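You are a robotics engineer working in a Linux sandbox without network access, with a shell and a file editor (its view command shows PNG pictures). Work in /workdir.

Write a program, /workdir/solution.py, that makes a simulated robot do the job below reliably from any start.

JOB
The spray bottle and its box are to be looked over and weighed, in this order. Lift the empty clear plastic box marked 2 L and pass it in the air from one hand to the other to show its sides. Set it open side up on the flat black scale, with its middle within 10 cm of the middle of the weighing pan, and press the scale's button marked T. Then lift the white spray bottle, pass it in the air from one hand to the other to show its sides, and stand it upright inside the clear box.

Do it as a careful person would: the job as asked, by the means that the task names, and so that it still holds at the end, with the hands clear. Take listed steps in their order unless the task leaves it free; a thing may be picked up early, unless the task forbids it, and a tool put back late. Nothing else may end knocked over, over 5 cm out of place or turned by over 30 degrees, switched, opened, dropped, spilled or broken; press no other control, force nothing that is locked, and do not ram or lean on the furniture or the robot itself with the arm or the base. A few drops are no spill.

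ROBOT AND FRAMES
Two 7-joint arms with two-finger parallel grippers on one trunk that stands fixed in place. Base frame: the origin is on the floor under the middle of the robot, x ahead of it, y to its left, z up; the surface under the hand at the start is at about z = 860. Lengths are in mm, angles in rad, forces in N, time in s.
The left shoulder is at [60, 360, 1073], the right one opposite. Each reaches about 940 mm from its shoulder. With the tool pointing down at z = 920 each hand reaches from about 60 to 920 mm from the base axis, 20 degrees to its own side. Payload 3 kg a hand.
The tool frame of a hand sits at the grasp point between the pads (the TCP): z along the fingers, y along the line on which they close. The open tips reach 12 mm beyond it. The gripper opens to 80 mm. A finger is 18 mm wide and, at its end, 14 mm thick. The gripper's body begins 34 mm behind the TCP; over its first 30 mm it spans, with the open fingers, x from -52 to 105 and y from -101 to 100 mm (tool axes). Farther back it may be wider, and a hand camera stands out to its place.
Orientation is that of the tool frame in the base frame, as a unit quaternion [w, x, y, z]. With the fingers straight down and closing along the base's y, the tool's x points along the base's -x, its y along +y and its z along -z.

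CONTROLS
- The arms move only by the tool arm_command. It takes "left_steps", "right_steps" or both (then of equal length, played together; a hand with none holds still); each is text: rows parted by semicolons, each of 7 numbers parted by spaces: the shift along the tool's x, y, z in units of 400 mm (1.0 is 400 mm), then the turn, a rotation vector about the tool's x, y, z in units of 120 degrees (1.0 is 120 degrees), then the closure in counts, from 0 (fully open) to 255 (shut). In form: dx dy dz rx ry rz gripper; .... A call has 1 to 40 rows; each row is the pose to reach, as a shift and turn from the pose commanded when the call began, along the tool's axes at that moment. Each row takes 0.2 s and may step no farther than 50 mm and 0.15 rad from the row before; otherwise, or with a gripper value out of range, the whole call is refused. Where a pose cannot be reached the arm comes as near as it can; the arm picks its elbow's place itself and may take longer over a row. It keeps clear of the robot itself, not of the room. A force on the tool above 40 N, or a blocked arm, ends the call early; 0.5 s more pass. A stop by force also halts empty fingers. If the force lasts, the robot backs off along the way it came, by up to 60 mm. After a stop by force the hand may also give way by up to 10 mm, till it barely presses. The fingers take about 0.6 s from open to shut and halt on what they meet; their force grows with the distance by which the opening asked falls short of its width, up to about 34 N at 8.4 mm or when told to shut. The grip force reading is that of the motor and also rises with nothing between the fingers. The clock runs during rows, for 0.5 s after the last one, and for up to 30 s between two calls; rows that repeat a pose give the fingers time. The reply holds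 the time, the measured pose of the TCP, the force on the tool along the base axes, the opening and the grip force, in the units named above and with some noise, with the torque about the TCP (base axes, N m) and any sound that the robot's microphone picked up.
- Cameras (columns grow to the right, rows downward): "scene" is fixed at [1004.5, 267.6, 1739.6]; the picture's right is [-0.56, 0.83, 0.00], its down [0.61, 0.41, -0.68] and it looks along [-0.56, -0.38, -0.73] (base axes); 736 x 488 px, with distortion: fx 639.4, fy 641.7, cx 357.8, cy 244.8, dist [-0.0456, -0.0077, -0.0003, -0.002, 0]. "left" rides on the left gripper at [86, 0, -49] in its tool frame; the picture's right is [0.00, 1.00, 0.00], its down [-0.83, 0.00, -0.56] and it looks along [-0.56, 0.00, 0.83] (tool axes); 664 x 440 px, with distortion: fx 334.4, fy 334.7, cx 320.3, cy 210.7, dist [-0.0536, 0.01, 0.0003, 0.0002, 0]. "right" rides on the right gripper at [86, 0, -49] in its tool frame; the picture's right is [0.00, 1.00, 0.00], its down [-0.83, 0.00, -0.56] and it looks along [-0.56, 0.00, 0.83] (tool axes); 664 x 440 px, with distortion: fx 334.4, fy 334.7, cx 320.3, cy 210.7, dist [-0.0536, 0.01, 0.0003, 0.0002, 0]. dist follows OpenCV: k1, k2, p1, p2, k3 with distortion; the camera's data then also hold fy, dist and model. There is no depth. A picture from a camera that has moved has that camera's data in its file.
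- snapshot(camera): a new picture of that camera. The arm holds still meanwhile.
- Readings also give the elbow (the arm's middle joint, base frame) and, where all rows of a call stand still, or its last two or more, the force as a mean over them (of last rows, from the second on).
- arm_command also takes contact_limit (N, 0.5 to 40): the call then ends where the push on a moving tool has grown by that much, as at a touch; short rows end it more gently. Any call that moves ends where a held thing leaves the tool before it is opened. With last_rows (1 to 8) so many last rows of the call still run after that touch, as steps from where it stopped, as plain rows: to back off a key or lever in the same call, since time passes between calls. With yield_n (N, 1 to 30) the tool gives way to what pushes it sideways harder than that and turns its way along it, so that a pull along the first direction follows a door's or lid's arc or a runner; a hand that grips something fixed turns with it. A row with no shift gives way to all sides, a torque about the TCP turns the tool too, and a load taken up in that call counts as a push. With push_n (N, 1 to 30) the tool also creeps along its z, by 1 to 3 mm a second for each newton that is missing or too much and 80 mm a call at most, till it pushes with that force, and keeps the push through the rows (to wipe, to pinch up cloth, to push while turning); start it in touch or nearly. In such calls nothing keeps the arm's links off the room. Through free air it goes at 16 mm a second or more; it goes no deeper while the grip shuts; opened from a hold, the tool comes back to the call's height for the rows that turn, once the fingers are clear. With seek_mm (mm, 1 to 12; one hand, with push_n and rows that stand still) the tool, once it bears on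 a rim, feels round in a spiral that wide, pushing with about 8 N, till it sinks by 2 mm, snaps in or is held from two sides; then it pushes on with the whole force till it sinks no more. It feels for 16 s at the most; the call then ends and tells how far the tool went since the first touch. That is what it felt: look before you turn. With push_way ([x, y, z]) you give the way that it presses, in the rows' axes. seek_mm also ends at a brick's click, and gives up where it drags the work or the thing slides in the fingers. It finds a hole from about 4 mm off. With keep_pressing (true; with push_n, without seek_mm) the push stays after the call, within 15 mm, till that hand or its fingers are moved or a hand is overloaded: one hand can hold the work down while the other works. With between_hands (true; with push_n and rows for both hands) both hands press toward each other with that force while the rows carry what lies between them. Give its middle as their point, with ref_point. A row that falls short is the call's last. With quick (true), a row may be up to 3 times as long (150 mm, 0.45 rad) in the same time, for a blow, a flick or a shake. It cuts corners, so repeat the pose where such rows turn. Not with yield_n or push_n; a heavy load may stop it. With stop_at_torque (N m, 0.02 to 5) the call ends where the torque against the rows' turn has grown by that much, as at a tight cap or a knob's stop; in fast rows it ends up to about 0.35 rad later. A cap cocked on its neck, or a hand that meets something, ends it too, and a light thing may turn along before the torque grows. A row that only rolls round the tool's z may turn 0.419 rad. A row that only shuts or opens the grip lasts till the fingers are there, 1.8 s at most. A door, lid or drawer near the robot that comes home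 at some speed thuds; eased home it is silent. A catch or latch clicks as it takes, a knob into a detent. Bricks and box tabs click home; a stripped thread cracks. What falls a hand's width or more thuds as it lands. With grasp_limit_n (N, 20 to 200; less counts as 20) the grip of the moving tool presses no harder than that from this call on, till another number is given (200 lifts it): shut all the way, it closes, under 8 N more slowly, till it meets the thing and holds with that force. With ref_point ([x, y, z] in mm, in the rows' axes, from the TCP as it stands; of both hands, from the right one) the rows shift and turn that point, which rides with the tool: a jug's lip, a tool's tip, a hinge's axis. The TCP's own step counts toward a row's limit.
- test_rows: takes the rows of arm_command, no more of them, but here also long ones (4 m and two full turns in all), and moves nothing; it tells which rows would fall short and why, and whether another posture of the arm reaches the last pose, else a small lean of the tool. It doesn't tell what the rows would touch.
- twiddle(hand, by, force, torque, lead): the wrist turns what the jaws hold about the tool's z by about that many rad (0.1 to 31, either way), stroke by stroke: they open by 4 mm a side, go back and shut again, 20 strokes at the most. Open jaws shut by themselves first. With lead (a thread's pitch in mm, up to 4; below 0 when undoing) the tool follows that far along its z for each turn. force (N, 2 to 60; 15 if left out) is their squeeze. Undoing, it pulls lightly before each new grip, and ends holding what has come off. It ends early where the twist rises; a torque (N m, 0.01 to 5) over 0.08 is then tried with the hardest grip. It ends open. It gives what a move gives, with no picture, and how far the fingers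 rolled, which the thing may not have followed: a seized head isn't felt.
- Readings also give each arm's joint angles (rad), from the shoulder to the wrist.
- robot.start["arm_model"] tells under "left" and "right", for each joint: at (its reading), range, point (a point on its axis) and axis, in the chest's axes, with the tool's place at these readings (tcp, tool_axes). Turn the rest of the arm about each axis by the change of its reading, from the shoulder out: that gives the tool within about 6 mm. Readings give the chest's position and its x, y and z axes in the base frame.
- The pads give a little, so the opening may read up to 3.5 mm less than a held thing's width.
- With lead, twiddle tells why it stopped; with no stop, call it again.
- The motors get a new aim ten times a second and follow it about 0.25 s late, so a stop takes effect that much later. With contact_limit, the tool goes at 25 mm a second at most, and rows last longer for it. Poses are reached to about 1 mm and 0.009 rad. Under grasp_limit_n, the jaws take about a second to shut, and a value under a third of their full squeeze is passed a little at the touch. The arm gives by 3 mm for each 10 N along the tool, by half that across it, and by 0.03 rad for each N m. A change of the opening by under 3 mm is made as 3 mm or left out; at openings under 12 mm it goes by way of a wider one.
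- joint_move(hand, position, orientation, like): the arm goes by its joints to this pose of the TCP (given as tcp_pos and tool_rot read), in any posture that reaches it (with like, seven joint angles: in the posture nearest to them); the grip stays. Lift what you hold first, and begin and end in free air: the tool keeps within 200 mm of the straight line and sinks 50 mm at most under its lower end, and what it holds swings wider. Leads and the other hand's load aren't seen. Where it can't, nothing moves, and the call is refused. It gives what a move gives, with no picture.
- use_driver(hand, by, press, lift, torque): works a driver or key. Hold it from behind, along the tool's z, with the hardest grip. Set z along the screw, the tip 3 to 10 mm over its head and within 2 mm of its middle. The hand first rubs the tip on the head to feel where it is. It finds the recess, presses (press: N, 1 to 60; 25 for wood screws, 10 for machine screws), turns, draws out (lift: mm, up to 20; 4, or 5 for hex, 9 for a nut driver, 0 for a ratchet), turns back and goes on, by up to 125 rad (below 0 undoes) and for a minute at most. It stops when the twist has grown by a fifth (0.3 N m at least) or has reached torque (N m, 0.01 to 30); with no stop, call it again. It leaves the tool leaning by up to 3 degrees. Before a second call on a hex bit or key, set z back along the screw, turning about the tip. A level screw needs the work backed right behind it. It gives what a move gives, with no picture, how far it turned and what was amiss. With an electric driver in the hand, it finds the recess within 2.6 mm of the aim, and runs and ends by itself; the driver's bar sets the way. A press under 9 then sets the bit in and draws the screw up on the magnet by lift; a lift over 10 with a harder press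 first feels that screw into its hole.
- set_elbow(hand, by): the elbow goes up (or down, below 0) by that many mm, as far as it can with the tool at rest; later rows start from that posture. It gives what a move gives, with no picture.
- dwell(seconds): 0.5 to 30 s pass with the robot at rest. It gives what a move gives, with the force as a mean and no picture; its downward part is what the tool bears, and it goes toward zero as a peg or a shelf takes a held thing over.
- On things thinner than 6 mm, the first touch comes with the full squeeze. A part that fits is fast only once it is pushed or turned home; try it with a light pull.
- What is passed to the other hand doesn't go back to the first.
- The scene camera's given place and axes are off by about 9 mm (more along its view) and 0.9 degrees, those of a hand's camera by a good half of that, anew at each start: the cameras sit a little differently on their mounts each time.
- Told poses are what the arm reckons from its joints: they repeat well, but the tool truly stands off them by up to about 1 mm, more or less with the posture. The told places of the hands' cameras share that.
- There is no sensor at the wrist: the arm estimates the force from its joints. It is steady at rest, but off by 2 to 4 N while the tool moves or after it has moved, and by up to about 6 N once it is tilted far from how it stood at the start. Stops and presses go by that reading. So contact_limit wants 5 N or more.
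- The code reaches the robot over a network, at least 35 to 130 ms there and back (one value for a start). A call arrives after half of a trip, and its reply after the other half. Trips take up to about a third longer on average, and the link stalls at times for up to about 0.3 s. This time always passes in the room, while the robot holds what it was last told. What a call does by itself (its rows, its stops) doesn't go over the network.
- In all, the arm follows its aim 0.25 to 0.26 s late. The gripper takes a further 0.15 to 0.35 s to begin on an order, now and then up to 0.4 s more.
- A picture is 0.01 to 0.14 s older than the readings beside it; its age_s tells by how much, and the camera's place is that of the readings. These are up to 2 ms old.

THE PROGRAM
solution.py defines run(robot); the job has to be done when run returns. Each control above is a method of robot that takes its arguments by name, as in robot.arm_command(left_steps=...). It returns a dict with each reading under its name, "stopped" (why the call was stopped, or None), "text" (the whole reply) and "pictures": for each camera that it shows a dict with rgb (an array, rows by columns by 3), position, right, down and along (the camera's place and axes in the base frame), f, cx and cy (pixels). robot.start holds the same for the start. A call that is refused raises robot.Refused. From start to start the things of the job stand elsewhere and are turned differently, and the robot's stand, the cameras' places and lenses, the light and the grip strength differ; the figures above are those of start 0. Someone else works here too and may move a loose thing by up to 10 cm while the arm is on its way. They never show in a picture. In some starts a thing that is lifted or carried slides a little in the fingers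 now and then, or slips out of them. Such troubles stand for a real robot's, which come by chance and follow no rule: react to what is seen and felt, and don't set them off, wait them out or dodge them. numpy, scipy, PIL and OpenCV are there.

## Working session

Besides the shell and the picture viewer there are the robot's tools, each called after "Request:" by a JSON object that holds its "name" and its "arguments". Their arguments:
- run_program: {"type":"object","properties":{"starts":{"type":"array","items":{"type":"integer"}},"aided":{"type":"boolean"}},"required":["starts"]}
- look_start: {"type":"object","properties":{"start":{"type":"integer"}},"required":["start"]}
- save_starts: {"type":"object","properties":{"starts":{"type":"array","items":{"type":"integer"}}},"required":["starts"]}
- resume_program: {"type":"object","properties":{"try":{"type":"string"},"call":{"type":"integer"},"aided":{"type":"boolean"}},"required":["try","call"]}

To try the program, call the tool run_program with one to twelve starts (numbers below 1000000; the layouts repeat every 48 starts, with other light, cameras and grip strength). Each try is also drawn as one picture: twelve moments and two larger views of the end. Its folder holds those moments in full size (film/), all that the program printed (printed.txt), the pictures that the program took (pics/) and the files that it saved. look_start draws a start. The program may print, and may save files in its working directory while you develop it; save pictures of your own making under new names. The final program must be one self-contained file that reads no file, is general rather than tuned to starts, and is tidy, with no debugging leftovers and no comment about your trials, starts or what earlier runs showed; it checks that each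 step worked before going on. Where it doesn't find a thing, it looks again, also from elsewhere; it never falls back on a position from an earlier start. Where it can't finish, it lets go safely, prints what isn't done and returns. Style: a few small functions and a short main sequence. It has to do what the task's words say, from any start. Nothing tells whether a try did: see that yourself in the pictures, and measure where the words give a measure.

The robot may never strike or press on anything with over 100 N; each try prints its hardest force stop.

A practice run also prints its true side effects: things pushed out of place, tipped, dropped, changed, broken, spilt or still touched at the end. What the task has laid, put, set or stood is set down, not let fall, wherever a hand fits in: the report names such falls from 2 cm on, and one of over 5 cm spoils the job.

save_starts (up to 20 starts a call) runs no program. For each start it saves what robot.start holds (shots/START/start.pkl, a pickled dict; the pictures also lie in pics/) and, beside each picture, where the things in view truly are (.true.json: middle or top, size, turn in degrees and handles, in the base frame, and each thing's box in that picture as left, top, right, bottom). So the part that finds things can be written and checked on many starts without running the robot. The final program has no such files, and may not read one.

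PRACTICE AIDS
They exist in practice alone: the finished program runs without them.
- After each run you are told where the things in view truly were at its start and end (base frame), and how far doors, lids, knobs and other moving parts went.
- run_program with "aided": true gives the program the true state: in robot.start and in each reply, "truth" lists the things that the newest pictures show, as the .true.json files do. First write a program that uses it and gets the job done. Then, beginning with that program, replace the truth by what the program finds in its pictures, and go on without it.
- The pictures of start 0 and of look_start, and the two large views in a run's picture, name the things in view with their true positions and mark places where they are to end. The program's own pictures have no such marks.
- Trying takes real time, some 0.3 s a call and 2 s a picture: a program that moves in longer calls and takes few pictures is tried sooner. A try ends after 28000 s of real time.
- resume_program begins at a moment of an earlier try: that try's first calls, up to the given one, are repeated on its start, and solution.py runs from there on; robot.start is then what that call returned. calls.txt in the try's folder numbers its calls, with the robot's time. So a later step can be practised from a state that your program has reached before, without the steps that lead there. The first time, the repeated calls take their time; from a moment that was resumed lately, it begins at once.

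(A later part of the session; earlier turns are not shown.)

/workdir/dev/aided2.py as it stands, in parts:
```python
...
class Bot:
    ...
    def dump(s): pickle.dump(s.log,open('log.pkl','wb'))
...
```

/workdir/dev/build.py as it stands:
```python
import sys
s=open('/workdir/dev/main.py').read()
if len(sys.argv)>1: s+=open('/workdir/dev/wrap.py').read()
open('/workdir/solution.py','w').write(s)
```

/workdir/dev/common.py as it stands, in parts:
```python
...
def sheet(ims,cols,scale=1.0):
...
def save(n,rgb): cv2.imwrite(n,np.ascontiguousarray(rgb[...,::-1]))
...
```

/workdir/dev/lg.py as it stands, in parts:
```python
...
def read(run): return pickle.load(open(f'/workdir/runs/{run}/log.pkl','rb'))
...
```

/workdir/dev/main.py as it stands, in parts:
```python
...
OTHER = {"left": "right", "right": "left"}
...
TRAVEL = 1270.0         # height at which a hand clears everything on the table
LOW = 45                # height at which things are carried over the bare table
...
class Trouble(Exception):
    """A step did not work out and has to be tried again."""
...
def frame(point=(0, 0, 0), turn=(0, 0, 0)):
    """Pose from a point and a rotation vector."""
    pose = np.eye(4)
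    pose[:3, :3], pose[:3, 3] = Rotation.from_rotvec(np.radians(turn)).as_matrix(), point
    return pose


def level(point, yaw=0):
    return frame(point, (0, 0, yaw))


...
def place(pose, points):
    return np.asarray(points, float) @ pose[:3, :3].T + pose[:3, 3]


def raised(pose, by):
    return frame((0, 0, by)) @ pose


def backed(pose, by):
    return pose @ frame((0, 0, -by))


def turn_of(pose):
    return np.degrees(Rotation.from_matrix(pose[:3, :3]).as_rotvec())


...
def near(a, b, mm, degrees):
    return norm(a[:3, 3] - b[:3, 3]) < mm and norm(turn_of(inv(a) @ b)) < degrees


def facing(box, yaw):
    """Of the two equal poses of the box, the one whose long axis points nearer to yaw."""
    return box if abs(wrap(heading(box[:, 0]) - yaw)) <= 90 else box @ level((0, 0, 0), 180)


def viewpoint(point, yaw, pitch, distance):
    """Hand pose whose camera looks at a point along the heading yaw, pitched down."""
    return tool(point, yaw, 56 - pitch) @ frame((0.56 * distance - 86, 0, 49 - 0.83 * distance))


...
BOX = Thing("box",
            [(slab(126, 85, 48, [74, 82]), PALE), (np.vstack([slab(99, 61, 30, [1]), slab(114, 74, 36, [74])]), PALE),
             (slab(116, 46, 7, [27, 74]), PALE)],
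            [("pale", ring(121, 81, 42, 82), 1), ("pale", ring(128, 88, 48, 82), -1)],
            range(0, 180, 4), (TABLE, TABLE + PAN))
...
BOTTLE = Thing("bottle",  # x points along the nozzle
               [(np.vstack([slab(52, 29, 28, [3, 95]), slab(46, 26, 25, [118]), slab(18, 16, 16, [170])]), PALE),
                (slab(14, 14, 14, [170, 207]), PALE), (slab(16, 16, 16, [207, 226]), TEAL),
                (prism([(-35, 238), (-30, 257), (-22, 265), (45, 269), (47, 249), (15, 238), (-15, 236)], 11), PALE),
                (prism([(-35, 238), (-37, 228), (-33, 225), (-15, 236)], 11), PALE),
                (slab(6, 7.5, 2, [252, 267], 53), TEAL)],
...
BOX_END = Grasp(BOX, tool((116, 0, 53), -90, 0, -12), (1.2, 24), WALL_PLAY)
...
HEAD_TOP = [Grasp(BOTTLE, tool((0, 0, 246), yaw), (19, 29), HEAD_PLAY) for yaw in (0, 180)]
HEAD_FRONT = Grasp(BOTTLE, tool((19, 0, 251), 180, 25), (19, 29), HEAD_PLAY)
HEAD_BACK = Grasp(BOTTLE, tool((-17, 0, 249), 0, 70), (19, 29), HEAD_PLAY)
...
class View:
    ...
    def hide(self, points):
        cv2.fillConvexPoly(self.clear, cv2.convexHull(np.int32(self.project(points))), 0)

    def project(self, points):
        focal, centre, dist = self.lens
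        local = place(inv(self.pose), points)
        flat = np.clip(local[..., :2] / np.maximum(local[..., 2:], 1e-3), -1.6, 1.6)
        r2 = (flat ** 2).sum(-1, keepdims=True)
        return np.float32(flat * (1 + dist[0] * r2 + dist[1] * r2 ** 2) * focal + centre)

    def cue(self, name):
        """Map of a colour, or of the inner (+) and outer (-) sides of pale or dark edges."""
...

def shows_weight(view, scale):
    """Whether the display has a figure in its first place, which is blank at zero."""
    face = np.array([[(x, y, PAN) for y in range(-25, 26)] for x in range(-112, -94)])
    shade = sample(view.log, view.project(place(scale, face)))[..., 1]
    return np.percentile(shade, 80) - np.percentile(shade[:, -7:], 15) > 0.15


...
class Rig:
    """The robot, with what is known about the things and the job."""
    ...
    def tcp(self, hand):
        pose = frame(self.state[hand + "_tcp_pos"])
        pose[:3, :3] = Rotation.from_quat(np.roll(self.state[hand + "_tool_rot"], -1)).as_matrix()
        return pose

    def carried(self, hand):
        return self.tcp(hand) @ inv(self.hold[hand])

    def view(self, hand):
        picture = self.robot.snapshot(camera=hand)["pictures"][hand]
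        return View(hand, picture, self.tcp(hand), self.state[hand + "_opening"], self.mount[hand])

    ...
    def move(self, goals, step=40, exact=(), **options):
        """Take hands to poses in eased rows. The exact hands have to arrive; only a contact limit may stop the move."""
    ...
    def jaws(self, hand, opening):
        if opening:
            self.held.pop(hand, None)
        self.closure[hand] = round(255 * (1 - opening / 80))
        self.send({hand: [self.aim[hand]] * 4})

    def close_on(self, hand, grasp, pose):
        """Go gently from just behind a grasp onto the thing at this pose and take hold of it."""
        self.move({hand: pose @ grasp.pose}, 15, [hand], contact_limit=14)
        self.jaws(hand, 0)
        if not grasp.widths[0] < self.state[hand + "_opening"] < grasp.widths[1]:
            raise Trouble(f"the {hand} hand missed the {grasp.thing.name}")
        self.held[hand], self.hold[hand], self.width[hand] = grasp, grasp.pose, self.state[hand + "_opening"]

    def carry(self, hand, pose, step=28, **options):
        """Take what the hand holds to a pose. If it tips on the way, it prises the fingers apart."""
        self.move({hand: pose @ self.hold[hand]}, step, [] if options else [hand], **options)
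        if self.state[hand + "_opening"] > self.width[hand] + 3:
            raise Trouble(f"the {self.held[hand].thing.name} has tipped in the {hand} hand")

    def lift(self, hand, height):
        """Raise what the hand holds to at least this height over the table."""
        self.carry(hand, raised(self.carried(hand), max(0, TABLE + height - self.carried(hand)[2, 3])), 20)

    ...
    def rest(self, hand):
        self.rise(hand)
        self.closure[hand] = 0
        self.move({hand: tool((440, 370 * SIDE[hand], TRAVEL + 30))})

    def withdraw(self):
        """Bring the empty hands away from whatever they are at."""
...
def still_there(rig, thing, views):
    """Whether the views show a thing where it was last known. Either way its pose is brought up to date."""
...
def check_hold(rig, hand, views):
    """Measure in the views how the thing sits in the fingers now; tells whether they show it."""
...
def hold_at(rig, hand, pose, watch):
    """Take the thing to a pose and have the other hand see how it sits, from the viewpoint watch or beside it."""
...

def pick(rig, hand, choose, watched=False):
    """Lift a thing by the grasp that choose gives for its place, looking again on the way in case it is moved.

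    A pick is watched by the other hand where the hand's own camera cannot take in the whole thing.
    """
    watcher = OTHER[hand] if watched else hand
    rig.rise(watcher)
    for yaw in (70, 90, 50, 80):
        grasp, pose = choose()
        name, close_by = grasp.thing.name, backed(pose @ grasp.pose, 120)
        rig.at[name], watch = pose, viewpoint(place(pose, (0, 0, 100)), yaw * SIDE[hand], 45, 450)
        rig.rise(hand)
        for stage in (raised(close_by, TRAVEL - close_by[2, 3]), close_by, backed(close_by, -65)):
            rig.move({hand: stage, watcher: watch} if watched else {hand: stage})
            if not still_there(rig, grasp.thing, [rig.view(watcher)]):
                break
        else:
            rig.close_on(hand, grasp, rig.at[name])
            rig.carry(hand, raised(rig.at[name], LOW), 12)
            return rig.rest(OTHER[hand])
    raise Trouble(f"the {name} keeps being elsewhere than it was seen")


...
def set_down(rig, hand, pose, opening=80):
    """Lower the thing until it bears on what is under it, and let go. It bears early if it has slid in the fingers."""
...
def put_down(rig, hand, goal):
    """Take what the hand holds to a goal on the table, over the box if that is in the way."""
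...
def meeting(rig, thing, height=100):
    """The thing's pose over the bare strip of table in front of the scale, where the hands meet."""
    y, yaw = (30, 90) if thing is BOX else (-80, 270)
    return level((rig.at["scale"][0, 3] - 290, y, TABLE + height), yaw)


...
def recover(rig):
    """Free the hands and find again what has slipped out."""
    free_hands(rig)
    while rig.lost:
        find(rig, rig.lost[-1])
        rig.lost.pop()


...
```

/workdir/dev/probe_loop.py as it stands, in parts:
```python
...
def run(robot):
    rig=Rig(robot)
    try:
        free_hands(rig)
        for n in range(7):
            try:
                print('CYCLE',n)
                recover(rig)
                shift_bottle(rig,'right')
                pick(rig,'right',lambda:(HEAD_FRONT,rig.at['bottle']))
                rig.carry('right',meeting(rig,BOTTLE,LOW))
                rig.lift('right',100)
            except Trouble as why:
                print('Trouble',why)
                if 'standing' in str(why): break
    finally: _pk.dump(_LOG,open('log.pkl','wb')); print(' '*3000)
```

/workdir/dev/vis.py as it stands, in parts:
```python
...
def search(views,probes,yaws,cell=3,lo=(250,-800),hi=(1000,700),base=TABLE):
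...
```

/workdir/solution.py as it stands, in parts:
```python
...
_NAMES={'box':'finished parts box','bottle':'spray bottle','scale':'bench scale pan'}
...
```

View /workdir/out/a.png

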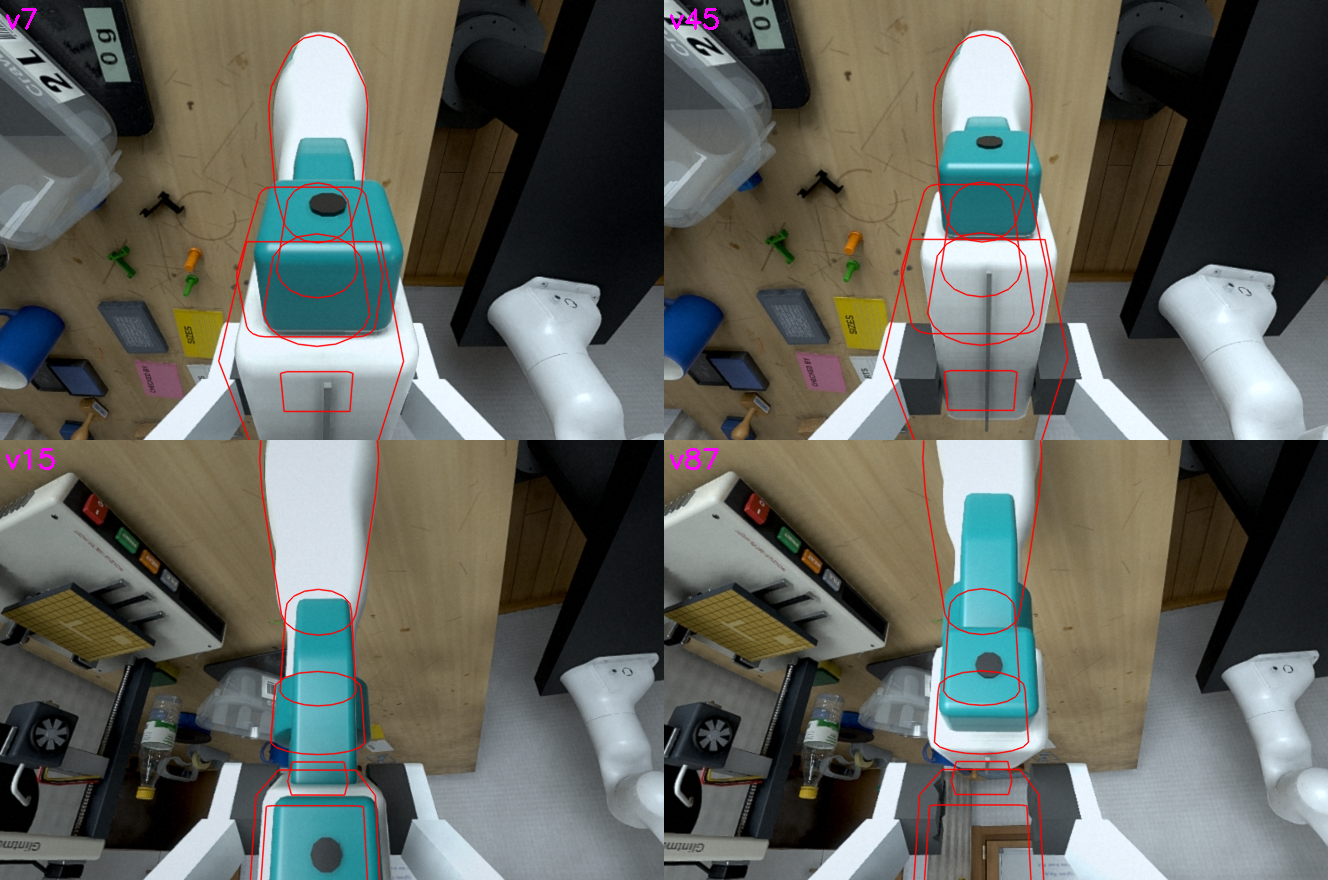

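```bash
cd /workdir; for r in 017_start78 018_start75 033_start75; do echo "== $r"; grep -v '^FIT' runs/$r/printed.txt | grep -B5 -A0 'box slipped' | cut -c1-110 | sed 's/ q .*//' ; done; echo; echo "opening after close / after lift / after next moves, left box picks:"; python3 - <<'E'
import glob,re
for f in sorted(glob.glob('/workdir/runs/03[123]*/printed.txt')+glob.glob('/workdir/runs/017*/printed.txt')+glob.glob('/workdir/runs/024*/printed.txt')):
    step='';ops=[]
    for l in open(f):
        if l.startswith('STEP'): step=l.split()[1]
        if step=='pass_box' and l.startswith('  l '):
            op=float(re.search(r'op ([\d.]+)',l).group(1))
            if op<40: ops.append(op)
    print(f.split('/')[-2],ops[:9])
E
```

```text
== 017_start78
  r 78.0 [ 440 -370 1300] e0/0.3 Fz -2.4 op 79.7
  l 80.0 [ 596  191 1020] e1/0.0 Fz -3.1 op 17.3
  l 84.1 [ 494  148 1020] e1/0.2 Fz -0.5 op 0.0
  HEARD : thud
stopped in row 16 (left hand): the held thing left the tool; the commande
Trouble while trying to pass the box from the left hand to the right: the box slipped out of the left hand
== 018_start75
  l 72.9 [458 354 920] e2/0.3 Fz 0.9 op 80.0
  l 74.8 [458 355 920] e1/0.3 Fz 1.1 op 17.5
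  l 77.0 [459 354 965] e2/0.4 Fz -2.5 op 13.9
  r 80.5 [ 438 -371 1299] e2/0.3 Fz 0.5 op 80.0
  l 82.2 [ 460  353 1017] e3/0.1 Fz 0.1 op 0.0
Trouble while trying to pass the box from the left hand to the right: the box slipped out of the left hand
== 033_start75
  l 136.6 [494 148 913] e0/0.4 Fz -0.7 op 79.6
  l 138.7 [494 148 913] e0/0.4 Fz 0.9 op 17.3
  l 140.9 [494 149 957] e1/0.4 Fz -2.7 op 17.5
  r 144.2 [ 439 -371 1301] e2/0.3 Fz 0.0 op 80.0
  l 145.5 [494 149 990] e24/0.4 Fz -0.4 op 0.0
Trouble while trying to pass the box from the left hand to the right: the box slipped out of the left hand

opening after close / after lift / after next moves, left box picks:
017_start75 [17.5, 17.5, 17.5, 18.1, 18.1]
017_start76 [17.4, 17.4, 17.4, 17.4]
017_start78 [17.3, 17.3, 17.3, 0.0, 17.3, 16.3, 16.3, 16.3, 16.3]
017_start79 [17.2, 17.2, 17.2, 17.2]
017_start80 [17.4, 17.2, 17.2, 17.2]
017_start81 [17.2, 17.2, 17.2, 17.2]
017_start82 [17.4, 17.4, 17.4, 17.4]
017_start83 [17.2, 17.2, 17.2, 17.2]
017_start84 [17.3, 17.3, 17.3, 17.3]
017_start85 [17.3, 17.2, 17.2, 17.2]
017_start86 [17.4, 17.4, 17.4, 17.4]
017_start87 [17.1, 17.1, 17.1, 17.1]
024_start75 [17.5, 17.5, 17.5, 17.5, 17.5, 17.5, 17.5, 17.5, 17.3]
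024_start76 [17.4, 17.4, 17.4, 17.4]
024_start78 [17.3, 17.3, 17.3, 17.9, 17.9, 17.3, 17.3, 17.3, 17.3]
024_start79 [17.2, 17.2, 17.2, 17.2]
024_start80 [17.2, 17.2, 17.2, 17.2]
024_start81 [17.2, 17.2, 17.2, 17.2]
024_start82 [17.4, 17.4, 17.4, 17.4]
031_start10 [2.9, 2.9, 2.9, 2.9, 2.9, 2.9, 2.9, 2.9, 2.9]
031_start24 [2.9, 2.9, 2.9, 2.9, 2.9, 2.9, 2.9, 2.9, 2.9]
031_start33 [2.7, 2.7, 2.7, 2.7, 2.7, 2.7, 2.7, 2.7, 2.7]
031_start47 [2.9, 2.9, 2.9, 2.9, 2.9, 2.9, 2.9, 2.9, 2.9]
031_start6 [2.8, 2.8, 2.8, 2.8, 2.8, 2.8, 2.8, 2.8, 2.8]
032_start10 [17.2, 17.2, 17.2, 17.2]
032_start16 [17.4, 17.4, 17.4, 17.4]
032_start24 [17.3, 17.3, 17.3, 17.3]
032_start33 [17.6, 17.6, 17.6, 17.6]
032_start47 [17.3, 17.3, 17.3, 17.3]
032_start6 [17.4, 17.4, 17.4, 17.4]
033_start75 [17.5, 17.5, 17.5, 17.5, 17.5, 17.5, 17.5, 17.3, 17.3]
033_start76 [17.4, 17.4, 17.4, 17.4]
033_start79 [17.2, 17.2, 17.2, 17.2]
```

```bash
cd /workdir; python3 - <<'E'
p='/workdir/dev/main.py'; s=open(p).read()
old='''def pick(rig, hand, choose, watched=False):
'''
new='''def lift_off(rig, hand, watcher):
    """Lift what the hand has just taken; tells whether the watcher sees it come up without sliding in the fingers."""
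    before = rig.view(watcher)
    rig.carry(hand, raised(rig.carried(hand), LOW), 12)
    after = rig.view(watcher)
    if watcher == hand:
        return teal_shift(before, after) < 0.5
    check_hold(rig, hand, [after])
    return near(rig.hold[hand], rig.held[hand].pose, 14, 8)


def pick(rig, hand, choose, watched=False):
'''
assert old in s; s=s.replace(old,new)
old='''            rig.carry(hand, raised(rig.at[name], LOW), 12)
            return rig.rest(OTHER[hand])
    raise Trouble(f"the {name} keeps being elsewhere than it was seen")
'''
new='''            if lift_off(rig, hand, watcher):
                return rig.rest(OTHER[hand])
            print(f"The {name} slid in the {hand} hand and is taken anew.")
            rig.hold[hand] = grasp.pose
            set_down(rig, hand, rig.at[name])
    raise Trouble(f"the {name} keeps moving or sliding")
'''
assert old in s; s=s.replace(old,new)
old='''def shows_weight(view, scale):
'''
new='''def teal_shift(before, after):
    """How much of the teal straight ahead of the fingers differs between two views of a hand."""
    column = int(after.project(after.tcp[:3, 3])[0])
    a, b = (view.cue("teal")[:, column - 90:column + 90] for view in (before, after))
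    return abs(a - b).sum() / (np.maximum(a, b).sum() + 1000)


def shows_weight(view, scale):
'''
assert old in s; s=s.replace(old,new)
open(p,'w').write(s)
E
cat > dev/t22.py <<'E'
import sys; sys.path.insert(0,'/workdir/dev')
import numpy as np, cv2, main as m, lg
L=lg.read('043_start226')
for a,b in ((7,8),(7,10),(7,24),(7,45),(15,16),(15,17),(15,32),(15,87),(15,0)):
    print(a,b,'%.2f'%m.teal_shift(lg.view(L[a]),lg.view(L[b])), int(lg.view(L[a]).cue('teal').sum()))
E
python3 dev/t22.py; cat dev/probe93.py; sed -n 25,45p runs/036_start226/calls.txt | tr '\n' ';'
```

```text
7 8 0.00 20803
7 10 0.01 20803
7 24 0.05 20803
7 45 0.68 20803
15 16 0.06 18999
15 17 0.06 18999
15 32 0.05 18999
15 87 0.66 18999
15 0 0.64 18999

def run(robot):
    s=Rig(robot)
    s.mount={'left':frame((5.3,2.6,-10.2),(0.1,-0.2,-0.2)),'right':frame((-2.4,-4.3,-2.8),(0.2,-0.1,-0.1))}
    box=level((425,104,860),103)
    s.at={'scale':level((733.5,-100.5,860),0),'box':box}
    g=Grasp(BOX,GRIP,(1.2,30),WALL_PLAY)
    def show():
        t=[t for t in robot.snapshot(camera='scene')['truth'] if 'box' in t['name']]
        print('BOX',[(x['centre'],x['tilt']) for x in t])
    try:
        s.move({'left':backed(box@GRIP,55)})
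        s.close_on('left',g,box); s.width['left']=99
        s.carry('left',raised(box,LOW),12)
        s.rest('right')
        s.lift('left',100)
        s.carry('left',meeting(s,BOX))
        robot.dwell(seconds=4); show()
        for k in range(3):
            s.carry('left',frame((0,150,0))@meeting(s,BOX)); s.carry('left',meeting(s,BOX)); show()
    except Trouble as e: print(e)
25 46.5 s arm_command;26 49.6 s arm_command;27 51.9 s arm_command;28 54.3 s arm_command;29 54.4 s snapshot;30 57.9 s arm_command;31 61.3 s arm_command;32 61.4 s snapshot;33 64.0 s arm_command;34 64.1 s snapshot;35 66.0 s arm_command;36 66.1 s snapshot;37 69.1 s arm_command;38 71.5 s arm_command;39 73.8 s arm_command;40 77.2 s arm_command;41 79.2 s arm_command;42 81.6 s arm_command;43 85.6 s arm_command;44 85.7 s snapshot;45 88.2 s arm_command;
```

```bash
cd /workdir; cat > dev/probe_box.py <<'E'

# ======== dev probe: repeat the box's pick and carry, from 036_start226 call 29
_init0=Rig.__init__
def _init(s,robot):
    _init0(s,robot)
    s.mount={'left':frame((2.15,3.03,8.36),(-0.18,0.22,-0.05)),'right':frame((0.18,2.33,4.36),(0.31,0.09,-0.06))}
    s.at={'scale':level((783,-150,860),0),'box':level((472,138,860),117),'bottle':level((523,-550,860),250)}
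    s.aside={'right':level((523,-550,860),250),'left':frame((0,300,0))@meeting(s,BOTTLE,0)}
Rig.__init__=_init
_lo0=lift_off
def _rep(tag,rig,hand):
    t=_TR.get(_NAMES[rig.held[hand].thing.name]) or {}
    d=inv(rig.held[hand].pose)@rig.hold[hand]
    print(tag,'op %.1f'%rig.state[hand+'_opening'],'seen %.0f/%.1f'%(norm(d[:3,3]),norm(turn_of(d))),'true',t.get('centre'),t.get('tilt'))
def lift_off(rig,hand,watcher):
    try: return _lo0(rig,hand,watcher)
    finally:
        if hand in rig.held: _rep('LIFT',rig,hand)
def run(robot):
    rig=Rig(robot)
    try:
        for n in range(16):
            try:
                print('CYCLE',n)
                recover(rig)
                pick(rig,'left',lambda:(BOX_END,facing(rig.at['box'],70)),watched=True)
                pose=meeting(rig,BOX); rig.lift('left',100)
                hold_at(rig,'left',pose,viewpoint(place(pose,(-10,0,82)),90,62,270)); _rep('MEET',rig,'left')
                rig.rest('right'); rig.hold['left']=BOX_END.pose
                put_down(rig,'left',level((450,200,860),60+n*4))
            except Trouble as why:
                print('Trouble',why)
                if 'standing' in str(why): break
    finally: _pk.dump(_LOG,open('log.pkl','wb')); print(' '*3000)
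E
python3 dev/build.py dev; cat dev/probe_box.py >> solution.py
```

```text
(no output)
```

Request:
{"name": "resume_program", "arguments": {"try": "036_start226", "call": 29, "aided": true}}

```text
start 226: the program ran to its end; ended at 903 s after 412 calls; force stops 0; side effects: none; picture: runs/044_start226/film.png
truly, at the start (base frame, mm): finished parts box middle [472.0, 138.0, 901.0], turned -63.0 degrees; bench scale pan top [783.0, -150.0, 878.0], turned -90.0 degrees; bench scale tare button middle [679.0, -205.0, 879.0], slid to -0.0 (shut 0.0, open 2.0); spray bottle middle [425.0, -212.0, 995.0], turned -82.0 degrees; tray top [472.0, 138.0, 864.0], turned -63.0 degrees; spray bottle trigger middle [420.0, -175.0, 1085.0], turned to -0.0 degrees (shut 0.0, open 20.0); thick printed peg middle [655.0, 105.0, 875.0], turned -90.0 degrees; printed peg middle [670.0, 155.0, 875.0], turned -90.0 degrees; printed hook middle [681.0, 34.0, 864.0], turned -140.0 degrees; printed hook middle [751.0, 121.0, 864.0], turned -65.0 degrees; index card middle [680.0, 285.0, 861.0], turned -94.0 degrees; printed test cube middle [760.0, 15.0, 870.0], turned -75.0 degrees; printed base plate middle [785.0, 265.0, 866.0], turned -86.0 degrees; print head middle [891.0, -451.0, 1080.0], slid to 90.0 (shut 0.0, open 100.0); filament scrap middle [683.0, -278.0, 861.0], turned -60.0 degrees; printer file button middle [752.0, -444.0, 889.0], slid to -0.0 (shut 0.0, open 2.0)
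truly, at the end (base frame, mm): finished parts box middle [456.0, 203.0, 901.0], turned -60.0 degrees; bench scale pan top [783.0, -150.0, 878.0], turned -90.0 degrees; bench scale tare button middle [679.0, -205.0, 879.0], slid to -0.0 (shut 0.0, open 2.0); spray bottle middle [522.0, -553.0, 995.0], turned 70.0 degrees; tray top [456.0, 203.0, 864.0], turned -60.0 degrees; spray bottle trigger middle [509.0, -587.0, 1085.0], turned to -0.0 degrees (shut 0.0, open 20.0); index card middle [680.0, 285.0, 861.0], turned -94.0 degrees; index card middle [685.0, 435.0, 861.0], turned -87.0 degrees; printed peg middle [670.0, 155.0, 875.0], turned -90.0 degrees; thick printed peg middle [655.0, 105.0, 875.0], turned -90.0 degrees; printed base plate middle [785.0, 265.0, 866.0], turned -86.0 degrees; model wheel middle [697.0, 583.0, 863.0], turned -84.0 degrees
truly, parts that move: bench scale tare button slides from 0 (shut) to 2 (open) mm: -0 at the start, -0 to -0 on the way, -0 at the end; spray bottle trigger turns from 0 (shut) to 20 (open) degrees: -0 at the start, -0 to -0 on the way, -0 at the end; print head slides from 0 (shut) to 100 (open) mm: 90 at the start, 90 to 90 on the way, 90 at the end; printer file button slides from 0 (shut) to 2 (open) mm: -0 at the start, -0 to -0 on the way, -0 at the end; printer heat button slides from 0 (shut) to 2 (open) mm: -0 at the start, -0 to -0 on the way, -0 at the end; printer print button slides from 0 (shut) to 2 (open) mm: -0 at the start, -0 to -0 on the way, -0 at the end; printer spool turns from 0 (shut) to 360 (open) degrees: -0 at the start, -0 to -0 on the way, -0 at the end; printer power switch turns from -11 (shut) to 11 (open) degrees: -11 at the start, -11 to -11 on the way, -11 at the end
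```

```bash
cd /workdir; grep -E '^(LIFT|MEET|CYCLE|Trouble|The )' runs/044_start226/printed.txt | sed 's/\.0,/,/g; s/\.0\]/]/' | awk '/CYCLE/{printf "\n%s: ",$2;next} {printf "%s | ",$0}'; echo
```

```text
0: LIFT op 17.2 seen 2/4.4 true [474, 142, 945] 0 | MEET op 17.2 seen 2/0.3 true [488, 29, 1004] 2 | 
1: LIFT op 17.4 seen 2/0.8 true [451, 197, 946] 0 | MEET op 17.4 seen 1/0.4 true [496, 33, 1002] 0 | 
2: LIFT op 17.2 seen 3/0.3 true [452, 197, 946] 1 | MEET op 17.2 seen 3/0.4 true [493, 31, 1002] 0 | 
3: LIFT op 17.2 seen 2/1.5 true [452, 196, 945] 0 | MEET op 17.2 seen 2/0.3 true [495, 31, 1001] 1 | 
4: LIFT op 17.4 seen 2/1.3 true [452, 198, 945] 0 | MEET op 17.4 seen 1/0.6 true [495, 31, 1001] 1 | 
5: LIFT op 17.4 seen 1/1.4 true [450, 197, 945] 0 | MEET op 17.4 seen 1/0.8 true [494, 31, 1002] 1 | 
6: LIFT op 17.4 seen 1/1.4 true [451, 198, 945] 0 | MEET op 17.4 seen 2/0.6 true [495, 30, 999] 1 | 
7: LIFT op 17.2 seen 2/1.2 true [453, 200, 945] 0 | MEET op 17.2 seen 1/0.9 true [495, 29, 1001] 1 | 
8: LIFT op 17.4 seen 1/1.1 true [488, 127, 946] 0 | MEET op 17.4 seen 1/0.5 true [495, 30, 1002] 1 | 
9: LIFT op 17.2 seen 4/4.7 true [452, 202, 946] 0 | MEET op 17.2 seen 4/1.2 true [494, 33, 994] 4 | 
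10: LIFT op 17.2 seen 2/3.5 true [449, 203, 946] 0 | MEET op 17.2 seen 2/0.7 true [494, 31, 996] 4 | 
11: LIFT op 17.2 seen 2/1.9 true [450, 204, 946] 0 | Trouble the box slipped out of the left hand | 
12: LIFT op 17.2 seen 2/1.2 true [477, 57, 946] 0 | MEET op 17.6 seen 3/3.9 true [496, 32, 991] 6 | 
13: LIFT op 17.2 seen 4/2.2 true [451, 203, 945] 0 | MEET op 17.2 seen 1/0.6 true [491, 28, 1003] 1 | 
14: LIFT op 17.2 seen 9/6.3 true [455, 204, 946] 0 | MEET op 17.2 seen 2/1.2 true [487, 29, 1004] 6 | 
15: LIFT op 17.4 seen 7/4.7 true [460, 204, 946] 0 | MEET op 17.4 seen 5/1.3 true [488, 28, 1002] 4 | 
```

```bash
cd /workdir; awk '/^CYCLE 11/,/^CYCLE 13/' runs/044_start226/printed.txt | sed 's/ q -\?[0-9].*//' | cut -c1-170 | grep -v '^FIT' | head -40
```

```text
CYCLE 11
  l 654.9 [ 421  360 1149] e1/0.2 Fz -1.3 op 80.0
  l 657.1 [ 421  360 1270] e1/0.2 Fz -1.4 op 80.0
  l 659.1 [ 440  370 1300] e1/0.3 Fz -0.9 op 80.0
  l 662.8 [ 425  338 1270] e1/0.1 Fz 0.4 op 80.0
  r 662.8 [ 372  -10 1249] e2/0.3 Fz -1.7 op 79.6
  l 665.5 [ 425  338 1030] e1/0.1 Fz -1.2 op 80.0
  r 665.5 [ 372  -11 1249] e2/0.1 Fz -2.0 op 79.6
  l 667.5 [428 325 967] e1/0.1 Fz 0.1 op 80.0
  r 667.5 [ 372  -11 1249] e2/0.1 Fz -2.0 op 79.6
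  l 670.7 [430 318 913] e0/0.2 Fz 0.1 op 80.0
  l 673.3 [430 317 913] e0/0.4 Fz 0.7 op 17.2
  l 675.6 [429 317 958] e1/0.0 Fz -4.1 op 17.2
LIFT op 17.2 seen 2/1.9 true [450.0, 204.0, 946.0] 0
  r 679.3 [ 440 -370 1302] e2/0.1 Fz -1.0 op 79.6
  l 681.3 [ 429  318 1011] e1/0.0 Fz -4.3 op 17.2
  l 684.0 [ 493  144 1014] e1/0.2 Fz 0.4 op 0.0
Trouble the box slipped out of the left hand
CYCLE 12
  l 686.2 [ 493  144 1014] e0/0.1 Fz 0.2 op 80.0
  l 688.8 [ 493  163 1132] e0/0.2 Fz -1.8 op 80.0
  l 691.0 [ 493  163 1270] e0/0.0 Fz -0.3 op 80.0
  l 693.6 [ 440  370 1300] e1/0.4 Fz 0.3 op 80.0
  l 696.6 [ 425   72 1320] e1/0.3 Fz -1.2 op 80.0
DETECT v74 box (475 56 860 y85 t0.0) ['0.68/0.68', '0.00/0.00', '0.26/0.26', '0.26/0.26', '0.00/0.00', '0.00/0.00', '0.34/0.34', '0.19/0.19'] true [476.0, 56.0, 901.0] y-
  l 701.4 [ 489  197 1270] e1/0.2 Fz -0.6 op 80.0
  r 701.4 [ 398 -155 1248] e1/0.4 Fz -1.9 op 79.6
  l 704.2 [ 489  196 1030] e1/0.2 Fz 0.2 op 80.0
  r 704.2 [ 398 -154 1248] e1/0.4 Fz -2.1 op 79.6
  l 706.2 [487 183 966] e1/0.2 Fz 0.5 op 80.0
  r 706.2 [ 398 -155 1248] e1/0.4 Fz -1.4 op 79.6
  l 709.4 [488 172 913] e1/0.4 Fz 0.9 op 80.0
  l 711.4 [488 172 914] e1/0.4 Fz 1.6 op 17.2
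  l 713.7 [489 172 958] e0/0.3 Fz -3.5 op 17.2
LIFT op 17.2 seen 2/1.2 true [477.0, 57.0, 946.0] 0
  r 717.4 [ 440 -369 1301] e1/0.4 Fz -1.1 op 79.6
  l 719.4 [ 488  172 1013] e1/0.0 Fz -3.6 op 17.2
  l 721.1 [ 494  146 1015] e1/0.5 Fz -3.9 op 17.6
  r 725.2 [ 492  -25 1223] e2/0.3 Fz -0.5 op 79.6
MEET op 17.6 seen 3/3.9 true [496.0, 32.0, 991.0] 6
```

```bash
cd /workdir; python3 - <<'E'
p='/workdir/dev/main.py'; s=open(p).read()
a=s.index('def lift_off('); b=s.index('def pick(')
s=s[:a]+'''def lift_off(rig, hand, pose):
    """Lift a thing from its pose; tells whether the hold is firm. A slide of the bottle shows by its teal parts."""
    before = rig.view(hand)
    rig.carry(hand, raised(pose, LOW), 12)
    return rig.held[hand].thing is BOX or teal_shift(before, rig.view(hand)) < 0.4


'''+s[b:]
s=s.replace("if lift_off(rig, hand, watcher):","if lift_off(rig, hand, rig.at[name]):").replace("            rig.hold[hand] = grasp.pose\n            set_down(rig, hand, rig.at[name])","            set_down(rig, hand, rig.at[name])")
open(p,'w').write(s)
E
cat > dev/probe_teal.py <<'E'

# ======== dev probe: teal shift at several grip depths, from 036_start226 call 29
def run(robot):
    rig=Rig(robot)
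    rig.mount={'left':frame((2.15,3.03,8.36),(-0.18,0.22,-0.05)),'right':frame((0.18,2.33,4.36),(0.31,0.09,-0.06))}
    rig.at={'scale':level((783,-150,860),0),'box':level((472,138,860),117),'bottle':level((523,-550,860),250)}
    try:
        for tag,g in (('TOP0',HEAD_TOP[0]),('TOP180',HEAD_TOP[1]),('FRONT',HEAD_FRONT),('BACK',HEAD_BACK)):
            try:
                rig.withdraw(); rig.move({'right':viewpoint(place(rig.at['bottle'],(0,0,160)),-10,50,380)})
                still_there(rig,BOTTLE,[rig.view('right')]); P=rig.at['bottle']
                cb=backed(P@g.pose,120); rig.move({'right':raised(cb,TRAVEL-cb[2,3])}); rig.move({'right':cb}); first=None
                for dz in (0,6,12,20):
                    gg=g._replace(pose=raised(g.pose,dz))
                    rig.close_on('right',gg,P); b=rig.view('right'); first=first or b
                    rig.carry('right',raised(P,LOW),12); a=rig.view('right')
                    print('TEAL',tag,dz,'own %.2f'%teal_shift(b,a),'vs first %.2f'%teal_shift(first,a),int(a.cue('teal').sum()),'v%d'%a.n)
                    rig.carry('right',raised(P,-12),6,contact_limit=6); rig.jaws('right',80)
            except Trouble as why: print('Trouble',tag,why)
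        rig.withdraw()
    finally: _pk.dump(_LOG,open('log.pkl','wb')); print(' '*3000)
E
python3 dev/build.py dev; cat dev/probe_teal.py >> solution.py; grep -n -A36 '^def lift_off' dev/main.py
```

```text
580:def lift_off(rig, hand, pose):
581-    """Lift a thing from its pose; tells whether the hold is firm. A slide of the bottle shows by its teal parts."""
582-    before = rig.view(hand)
583-    rig.carry(hand, raised(pose, LOW), 12)
584-    return rig.held[hand].thing is BOX or teal_shift(before, rig.view(hand)) < 0.4
585-
586-
587-def pick(rig, hand, choose, watched=False):
588-    """Lift a thing by the grasp that choose gives for its place, looking again on the way in case it is moved.
589-
590-    A pick is watched by the other hand where the hand's own camera cannot take in the whole thing.
591-    """
592-    watcher = OTHER[hand] if watched else hand
593-    rig.rise(watcher)
594-    for yaw in (70, 90, 50, 80):
595-        grasp, pose = choose()
596-        name, close_by = grasp.thing.name, backed(pose @ grasp.pose, 120)
597-        rig.at[name], watch = pose, viewpoint(place(pose, (0, 0, 100)), yaw * SIDE[hand], 45, 450)
598-        rig.rise(hand)
599-        for stage in (raised(close_by, TRAVEL - close_by[2, 3]), close_by, backed(close_by, -65)):
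600-            rig.move({hand: stage, watcher: watch} if watched else {hand: stage})
601-            if not still_there(rig, grasp.thing, [rig.view(watcher)]):
602-                break
603-        else:
604-            rig.close_on(hand, grasp, rig.at[name])
605-            if lift_off(rig, hand, rig.at[name]):
606-                return rig.rest(OTHER[hand])
607-            print(f"The {name} slid in the {hand} hand and is taken anew.")
608-            set_down(rig, hand, rig.at[name])
609-    raise Trouble(f"the {name} keeps moving or sliding")
610-
611-
612-def hand_over(rig, giver, grasp, pose, watch):
613-    """Pass the thing in the air; the taker has it once the giver's fingers are open."""
614-    taker = OTHER[giver]
615-    rig.lift(giver, pose[2, 3] - TABLE)
616-    hold_at(rig, giver, pose, watch)
```

Request:
{"name": "resume_program", "arguments": {"try": "036_start226", "call": 29, "aided": true}}

```text
start 226: the program ran to its end; ended at 290 s after 118 calls; force stops 0; side effects: none; picture: runs/045_start226/film.png
truly, at the start (base frame, mm): finished parts box middle [472.0, 138.0, 901.0], turned -63.0 degrees; bench scale pan top [783.0, -150.0, 878.0], turned -90.0 degrees; bench scale tare button middle [679.0, -205.0, 879.0], slid to -0.0 (shut 0.0, open 2.0); spray bottle middle [425.0, -212.0, 995.0], turned -82.0 degrees; tray top [472.0, 138.0, 864.0], turned -63.0 degrees; spray bottle trigger middle [420.0, -175.0, 1085.0], turned to -0.0 degrees (shut 0.0, open 20.0); thick printed peg middle [655.0, 105.0, 875.0], turned -90.0 degrees; printed peg middle [670.0, 155.0, 875.0], turned -90.0 degrees; printed hook middle [681.0, 34.0, 864.0], turned -140.0 degrees; printed hook middle [751.0, 121.0, 864.0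], turned -65.0 degrees; index card middle [680.0, 285.0, 861.0], turned -94.0 degrees; printed test cube middle [760.0, 15.0, 870.0], turned -75.0 degrees; printed base plate middle [785.0, 265.0, 866.0], turned -86.0 degrees; print head middle [891.0, -451.0, 1080.0], slid to 90.0 (shut 0.0, open 100.0); filament scrap middle [683.0, -278.0, 861.0], turned -60.0 degrees; printer file button middle [752.0, -444.0, 889.0], slid to -0.0 (shut 0.0, open 2.0)
truly, at the end (base frame, mm): finished parts box middle [472.0, 138.0, 901.0], turned -63.0 degrees; bench scale pan top [783.0, -150.0, 878.0], turned -90.0 degrees; bench scale tare button middle [679.0, -205.0, 879.0], slid to -0.0 (shut 0.0, open 2.0); spray bottle middle [520.0, -553.0, 995.0], turned 67.0 degrees; tray top [472.0, 138.0, 864.0], turned -63.0 degrees; spray bottle trigger middle [506.0, -587.0, 1085.0], turned to -0.0 degrees (shut 0.0, open 20.0)
truly, parts that move: bench scale tare button slides from 0 (shut) to 2 (open) mm: -0 at the start, -0 to -0 on the way, -0 at the end; spray bottle trigger turns from 0 (shut) to 20 (open) degrees: -0 at the start, -0 to -0 on the way, -0 at the end; print head slides from 0 (shut) to 100 (open) mm: 90 at the start, 90 to 90 on the way, 90 at the end; printer file button slides from 0 (shut) to 2 (open) mm: -0 at the start, -0 to -0 on the way, -0 at the end; printer power switch turns from -11 (shut) to 11 (open) degrees: -11 at the start, -11 to -11 on the way, -11 at the end; printer print button slides from 0 (shut) to 2 (open) mm: -0 at the start, -0 to -0 on the way, -0 at the end; printer heat button slides from 0 (shut) to 2 (open) mm: -0 at the start, -0 to -0 on the way, -0 at the end; print bed slides from -32 (shut) to 32 (open) mm: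 0 at the start, 0 to 0 on the way, 0 at the end
```

```bash
cd /workdir; grep -E '^(TEAL|Trouble)' runs/045_start226/printed.txt; python3 - <<'E'
import sys,re; sys.path.insert(0,'/workdir/dev')
import numpy as np, cv2, lg
from common import sheet, save
L=lg.read('045_start226'); ims=[]
for l in open('/workdir/runs/045_start226/printed.txt'):
    w=l.split()
    if l.startswith('TEAL') and w[1] in('TOP0','BACK') and w[2] in ('0','20'):
        e=L[int(w[-1][1:])]; im=e['pic']['rgb'].copy(); v=lg.view(e); im[v.clear<.5]//=2
        cv2.putText(im,w[1]+' '+w[2],(5,28),0,.9,(255,0,255),2); ims.append(im)
save('/workdir/out/a.png',sheet(ims,2,.7))
E
```

```text
TEAL TOP0 0 own 0.00 vs first 0.00 0 v2
TEAL TOP0 6 own 0.00 vs first 0.00 0 v4
TEAL TOP0 12 own 0.00 vs first 0.00 0 v6
TEAL TOP0 20 own 0.00 vs first 0.00 0 v8
TEAL TOP180 0 own 0.01 vs first 0.01 19931 v11
TEAL TOP180 6 own 0.00 vs first 0.27 16677 v13
TEAL TOP180 12 own 0.00 vs first 0.49 13400 v15
TEAL TOP180 20 own 0.01 vs first 0.67 10506 v17
Trouble FRONT the bottle slipped out of the right hand
TEAL BACK 0 own 0.02 vs first 0.02 8442 v22
TEAL BACK 6 own 0.03 vs first 0.42 8861 v24
TEAL BACK 12 own 0.01 vs first 0.67 9570 v26
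TEAL BACK 20 own 0.01 vs first 0.91 10079 v28
```

View /workdir/out/a.png

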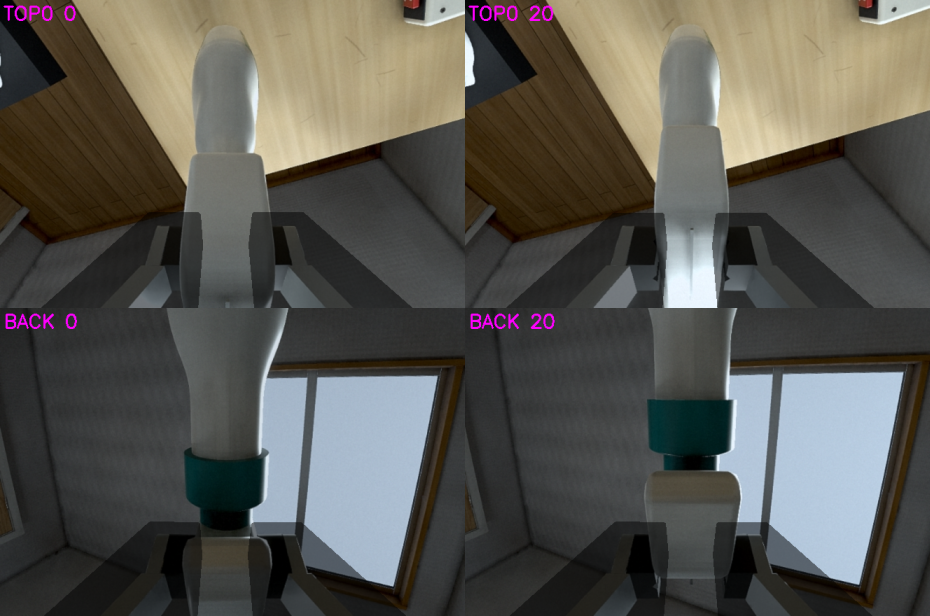

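```bash
cd /workdir; cat > dev/t23.py <<'E'
import sys; sys.path.insert(0,'/workdir/dev')
import numpy as np, cv2, main as m, lg
def change(before, after, grasp, thr):
    clear=after.clear.copy()
    pose=after.tcp@np.linalg.inv(grasp.pose)
    for corners,_ in grasp.thing.parts[1:]: after.hide(m.place(pose,corners))
    d=(after.log-before.log)[after.clear<clear]; after.clear=clear
    return np.mean(abs(d-np.median(d,0)).max(1)>thr)
L=lg.read('045_start226')
for tag,g,ns in (('TOP0',m.HEAD_TOP[0],(2,4,6,8)),('TOP180',m.HEAD_TOP[1],(11,13,15,17)),('BACK',m.HEAD_BACK,(22,24,26,28))):
    for thr in (.1,.15,.25):
        print(tag,thr,'own',['%.2f'%change(lg.view(L[n-1]),lg.view(L[n]),g,thr) for n in ns],'vs first',['%.2f'%change(lg.view(L[ns[0]-1]),lg.view(L[n]),g,thr) for n in ns])
L=lg.read('043_start226')
for thr in (.1,.15,.25):
    print(thr,[(a,b,'%.2f'%change(lg.view(L[a]),lg.view(L[b]),g,thr)) for a,b,g in ((7,8,m.HEAD_TOP[1]),(7,24,m.HEAD_TOP[1]),(7,45,m.HEAD_TOP[1]),(16,17,m.HEAD_FRONT),(15,32,m.HEAD_FRONT),(15,87,m.HEAD_FRONT))])
E
python3 dev/t23.py
```

```text
TOP0 0.1 own ['0.01', '0.00', '0.01', '0.02'] vs first ['0.01', '0.23', '0.36', '0.50']
TOP0 0.15 own ['0.00', '0.00', '0.00', '0.01'] vs first ['0.00', '0.18', '0.29', '0.41']
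TOP0 0.25 own ['0.00', '0.00', '0.00', '0.01'] vs first ['0.00', '0.11', '0.24', '0.37']
TOP180 0.1 own ['0.01', '0.01', '0.01', '0.05'] vs first ['0.01', '0.80', '0.95', '0.98']
TOP180 0.15 own ['0.00', '0.00', '0.01', '0.03'] vs first ['0.00', '0.62', '0.87', '0.94']
TOP180 0.25 own ['0.00', '0.00', '0.00', '0.02'] vs first ['0.00', '0.41', '0.64', '0.85']
BACK 0.1 own ['0.10', '0.08', '0.07', '0.08'] vs first ['0.10', '0.49', '0.68', '0.78']
BACK 0.15 own ['0.04', '0.03', '0.04', '0.03'] vs first ['0.04', '0.39', '0.61', '0.73']
BACK 0.25 own ['0.02', '0.02', '0.02', '0.01'] vs first ['0.02', '0.28', '0.48', '0.64']
0.1 [(7, 8, '0.00'), (7, 24, '0.25'), (7, 45, '0.97'), (16, 17, '0.04'), (15, 32, '0.14'), (15, 87, '0.99')]
0.15 [(7, 8, '0.00'), (7, 24, '0.18'), (7, 45, '0.93'), (16, 17, '0.01'), (15, 32, '0.10'), (15, 87, '0.96')]
0.25 [(7, 8, '0.00'), (7, 24, '0.14'), (7, 45, '0.88'), (16, 17, '0.00'), (15, 32, '0.06'), (15, 87, '0.85')]
```

```bash
cd /workdir; python3 - <<'E'
p='/workdir/dev/main.py'; s=open(p).read()
a=s.index('def teal_shift('); b=s.index('def shows_weight(')
s=s[:a]+'''def head_moved(before, after, bottle):
    """Whether two views of the hand that holds the bottle differ where its neck and head should be."""
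    for corners, _ in BOTTLE.parts[1:]:
        after.hide(place(bottle, corners))
    change = (after.log - before.log)[after.clear < before.clear]
    return np.mean(abs(change - np.median(change, 0)).max(1) > 0.25) > 0.3


'''+s[b:]
a=s.index('def lift_off('); b=s.index('def pick(')
s=s[:a]+'''def lift_off(rig, hand, pose):
    """Lift the thing just taken at this pose; tells whether it is the bottle and has slid in the fingers."""
    before = rig.view(hand)
    rig.carry(hand, raised(pose, LOW), 12)
    return rig.held[hand].thing is BOTTLE and head_moved(before, rig.view(hand), rig.carried(hand))


'''+s[b:]
old=s[s.index("            if lift_off(rig, hand, rig.at[name]):"):s.index('    raise Trouble(f"the {name} keeps moving or sliding")')]
new='''            if not lift_off(rig, hand, rig.at[name]) or retaken:
                return rig.rest(OTHER[hand])
            print(f"The {name} slid in the {hand} hand and is taken anew.")
            set_down(rig, hand, rig.at[name])
            retaken = True
'''
s=s.replace(old,new).replace('keeps moving or sliding','keeps being elsewhere than it was seen')
s=s.replace("    watcher = OTHER[hand] if watched else hand\n","    watcher, retaken = OTHER[hand] if watched else hand, False\n")
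open(p,'w').write(s)
E
sed -n '/^def lift_off/,/^def hand_over/p' dev/main.py
cat >> dev/wrap.py <<'E'
_hm0=head_moved
def head_moved(before,after,bottle):
    r=_hm0(before,after,bottle); c=(after.log-before.log)[after.clear<before.clear]; t=_TR.get('spray bottle')
    print('HEAD %.2f'%np.mean(abs(c-np.median(c,0)).max(1)>0.25),r,len(c),'slide %.0f'%(bottle[2,3]+135-t['centre'][2]) if t else '')
    return r
E
sed -i '/^_carry0=Rig.carry/,/^Rig.carry=_carry/d; s/range(7)/range(9)/' dev/probe_loop.py; python3 dev/build.py dev; cat dev/probe_loop.py >> solution.py; python3 -m pyflakes dev/main.py
```

```text
def lift_off(rig, hand, pose):
    """Lift the thing just taken at this pose; tells whether it is the bottle and has slid in the fingers."""
    before = rig.view(hand)
    rig.carry(hand, raised(pose, LOW), 12)
    return rig.held[hand].thing is BOTTLE and head_moved(before, rig.view(hand), rig.carried(hand))


def pick(rig, hand, choose, watched=False):
    """Lift a thing by the grasp that choose gives for its place, looking again on the way in case it is moved.

    A pick is watched by the other hand where the hand's own camera cannot take in the whole thing.
    """
    watcher, retaken = OTHER[hand] if watched else hand, False
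    rig.rise(watcher)
    for yaw in (70, 90, 50, 80):
        grasp, pose = choose()
        name, close_by = grasp.thing.name, backed(pose @ grasp.pose, 120)
        rig.at[name], watch = pose, viewpoint(place(pose, (0, 0, 100)), yaw * SIDE[hand], 45, 450)
        rig.rise(hand)
        for stage in (raised(close_by, TRAVEL - close_by[2, 3]), close_by, backed(close_by, -65)):
            rig.move({hand: stage, watcher: watch} if watched else {hand: stage})
            if not still_there(rig, grasp.thing, [rig.view(watcher)]):
                break
        else:
            rig.close_on(hand, grasp, rig.at[name])
            if not lift_off(rig, hand, rig.at[name]) or retaken:
                return rig.rest(OTHER[hand])
            print(f"The {name} slid in the {hand} hand and is taken anew.")
            set_down(rig, hand, rig.at[name])
            retaken = True
    raise Trouble(f"the {name} keeps being elsewhere than it was seen")
def hand_over(rig, giver, grasp, pose, watch):
python3.13: No module named pyflakes
```

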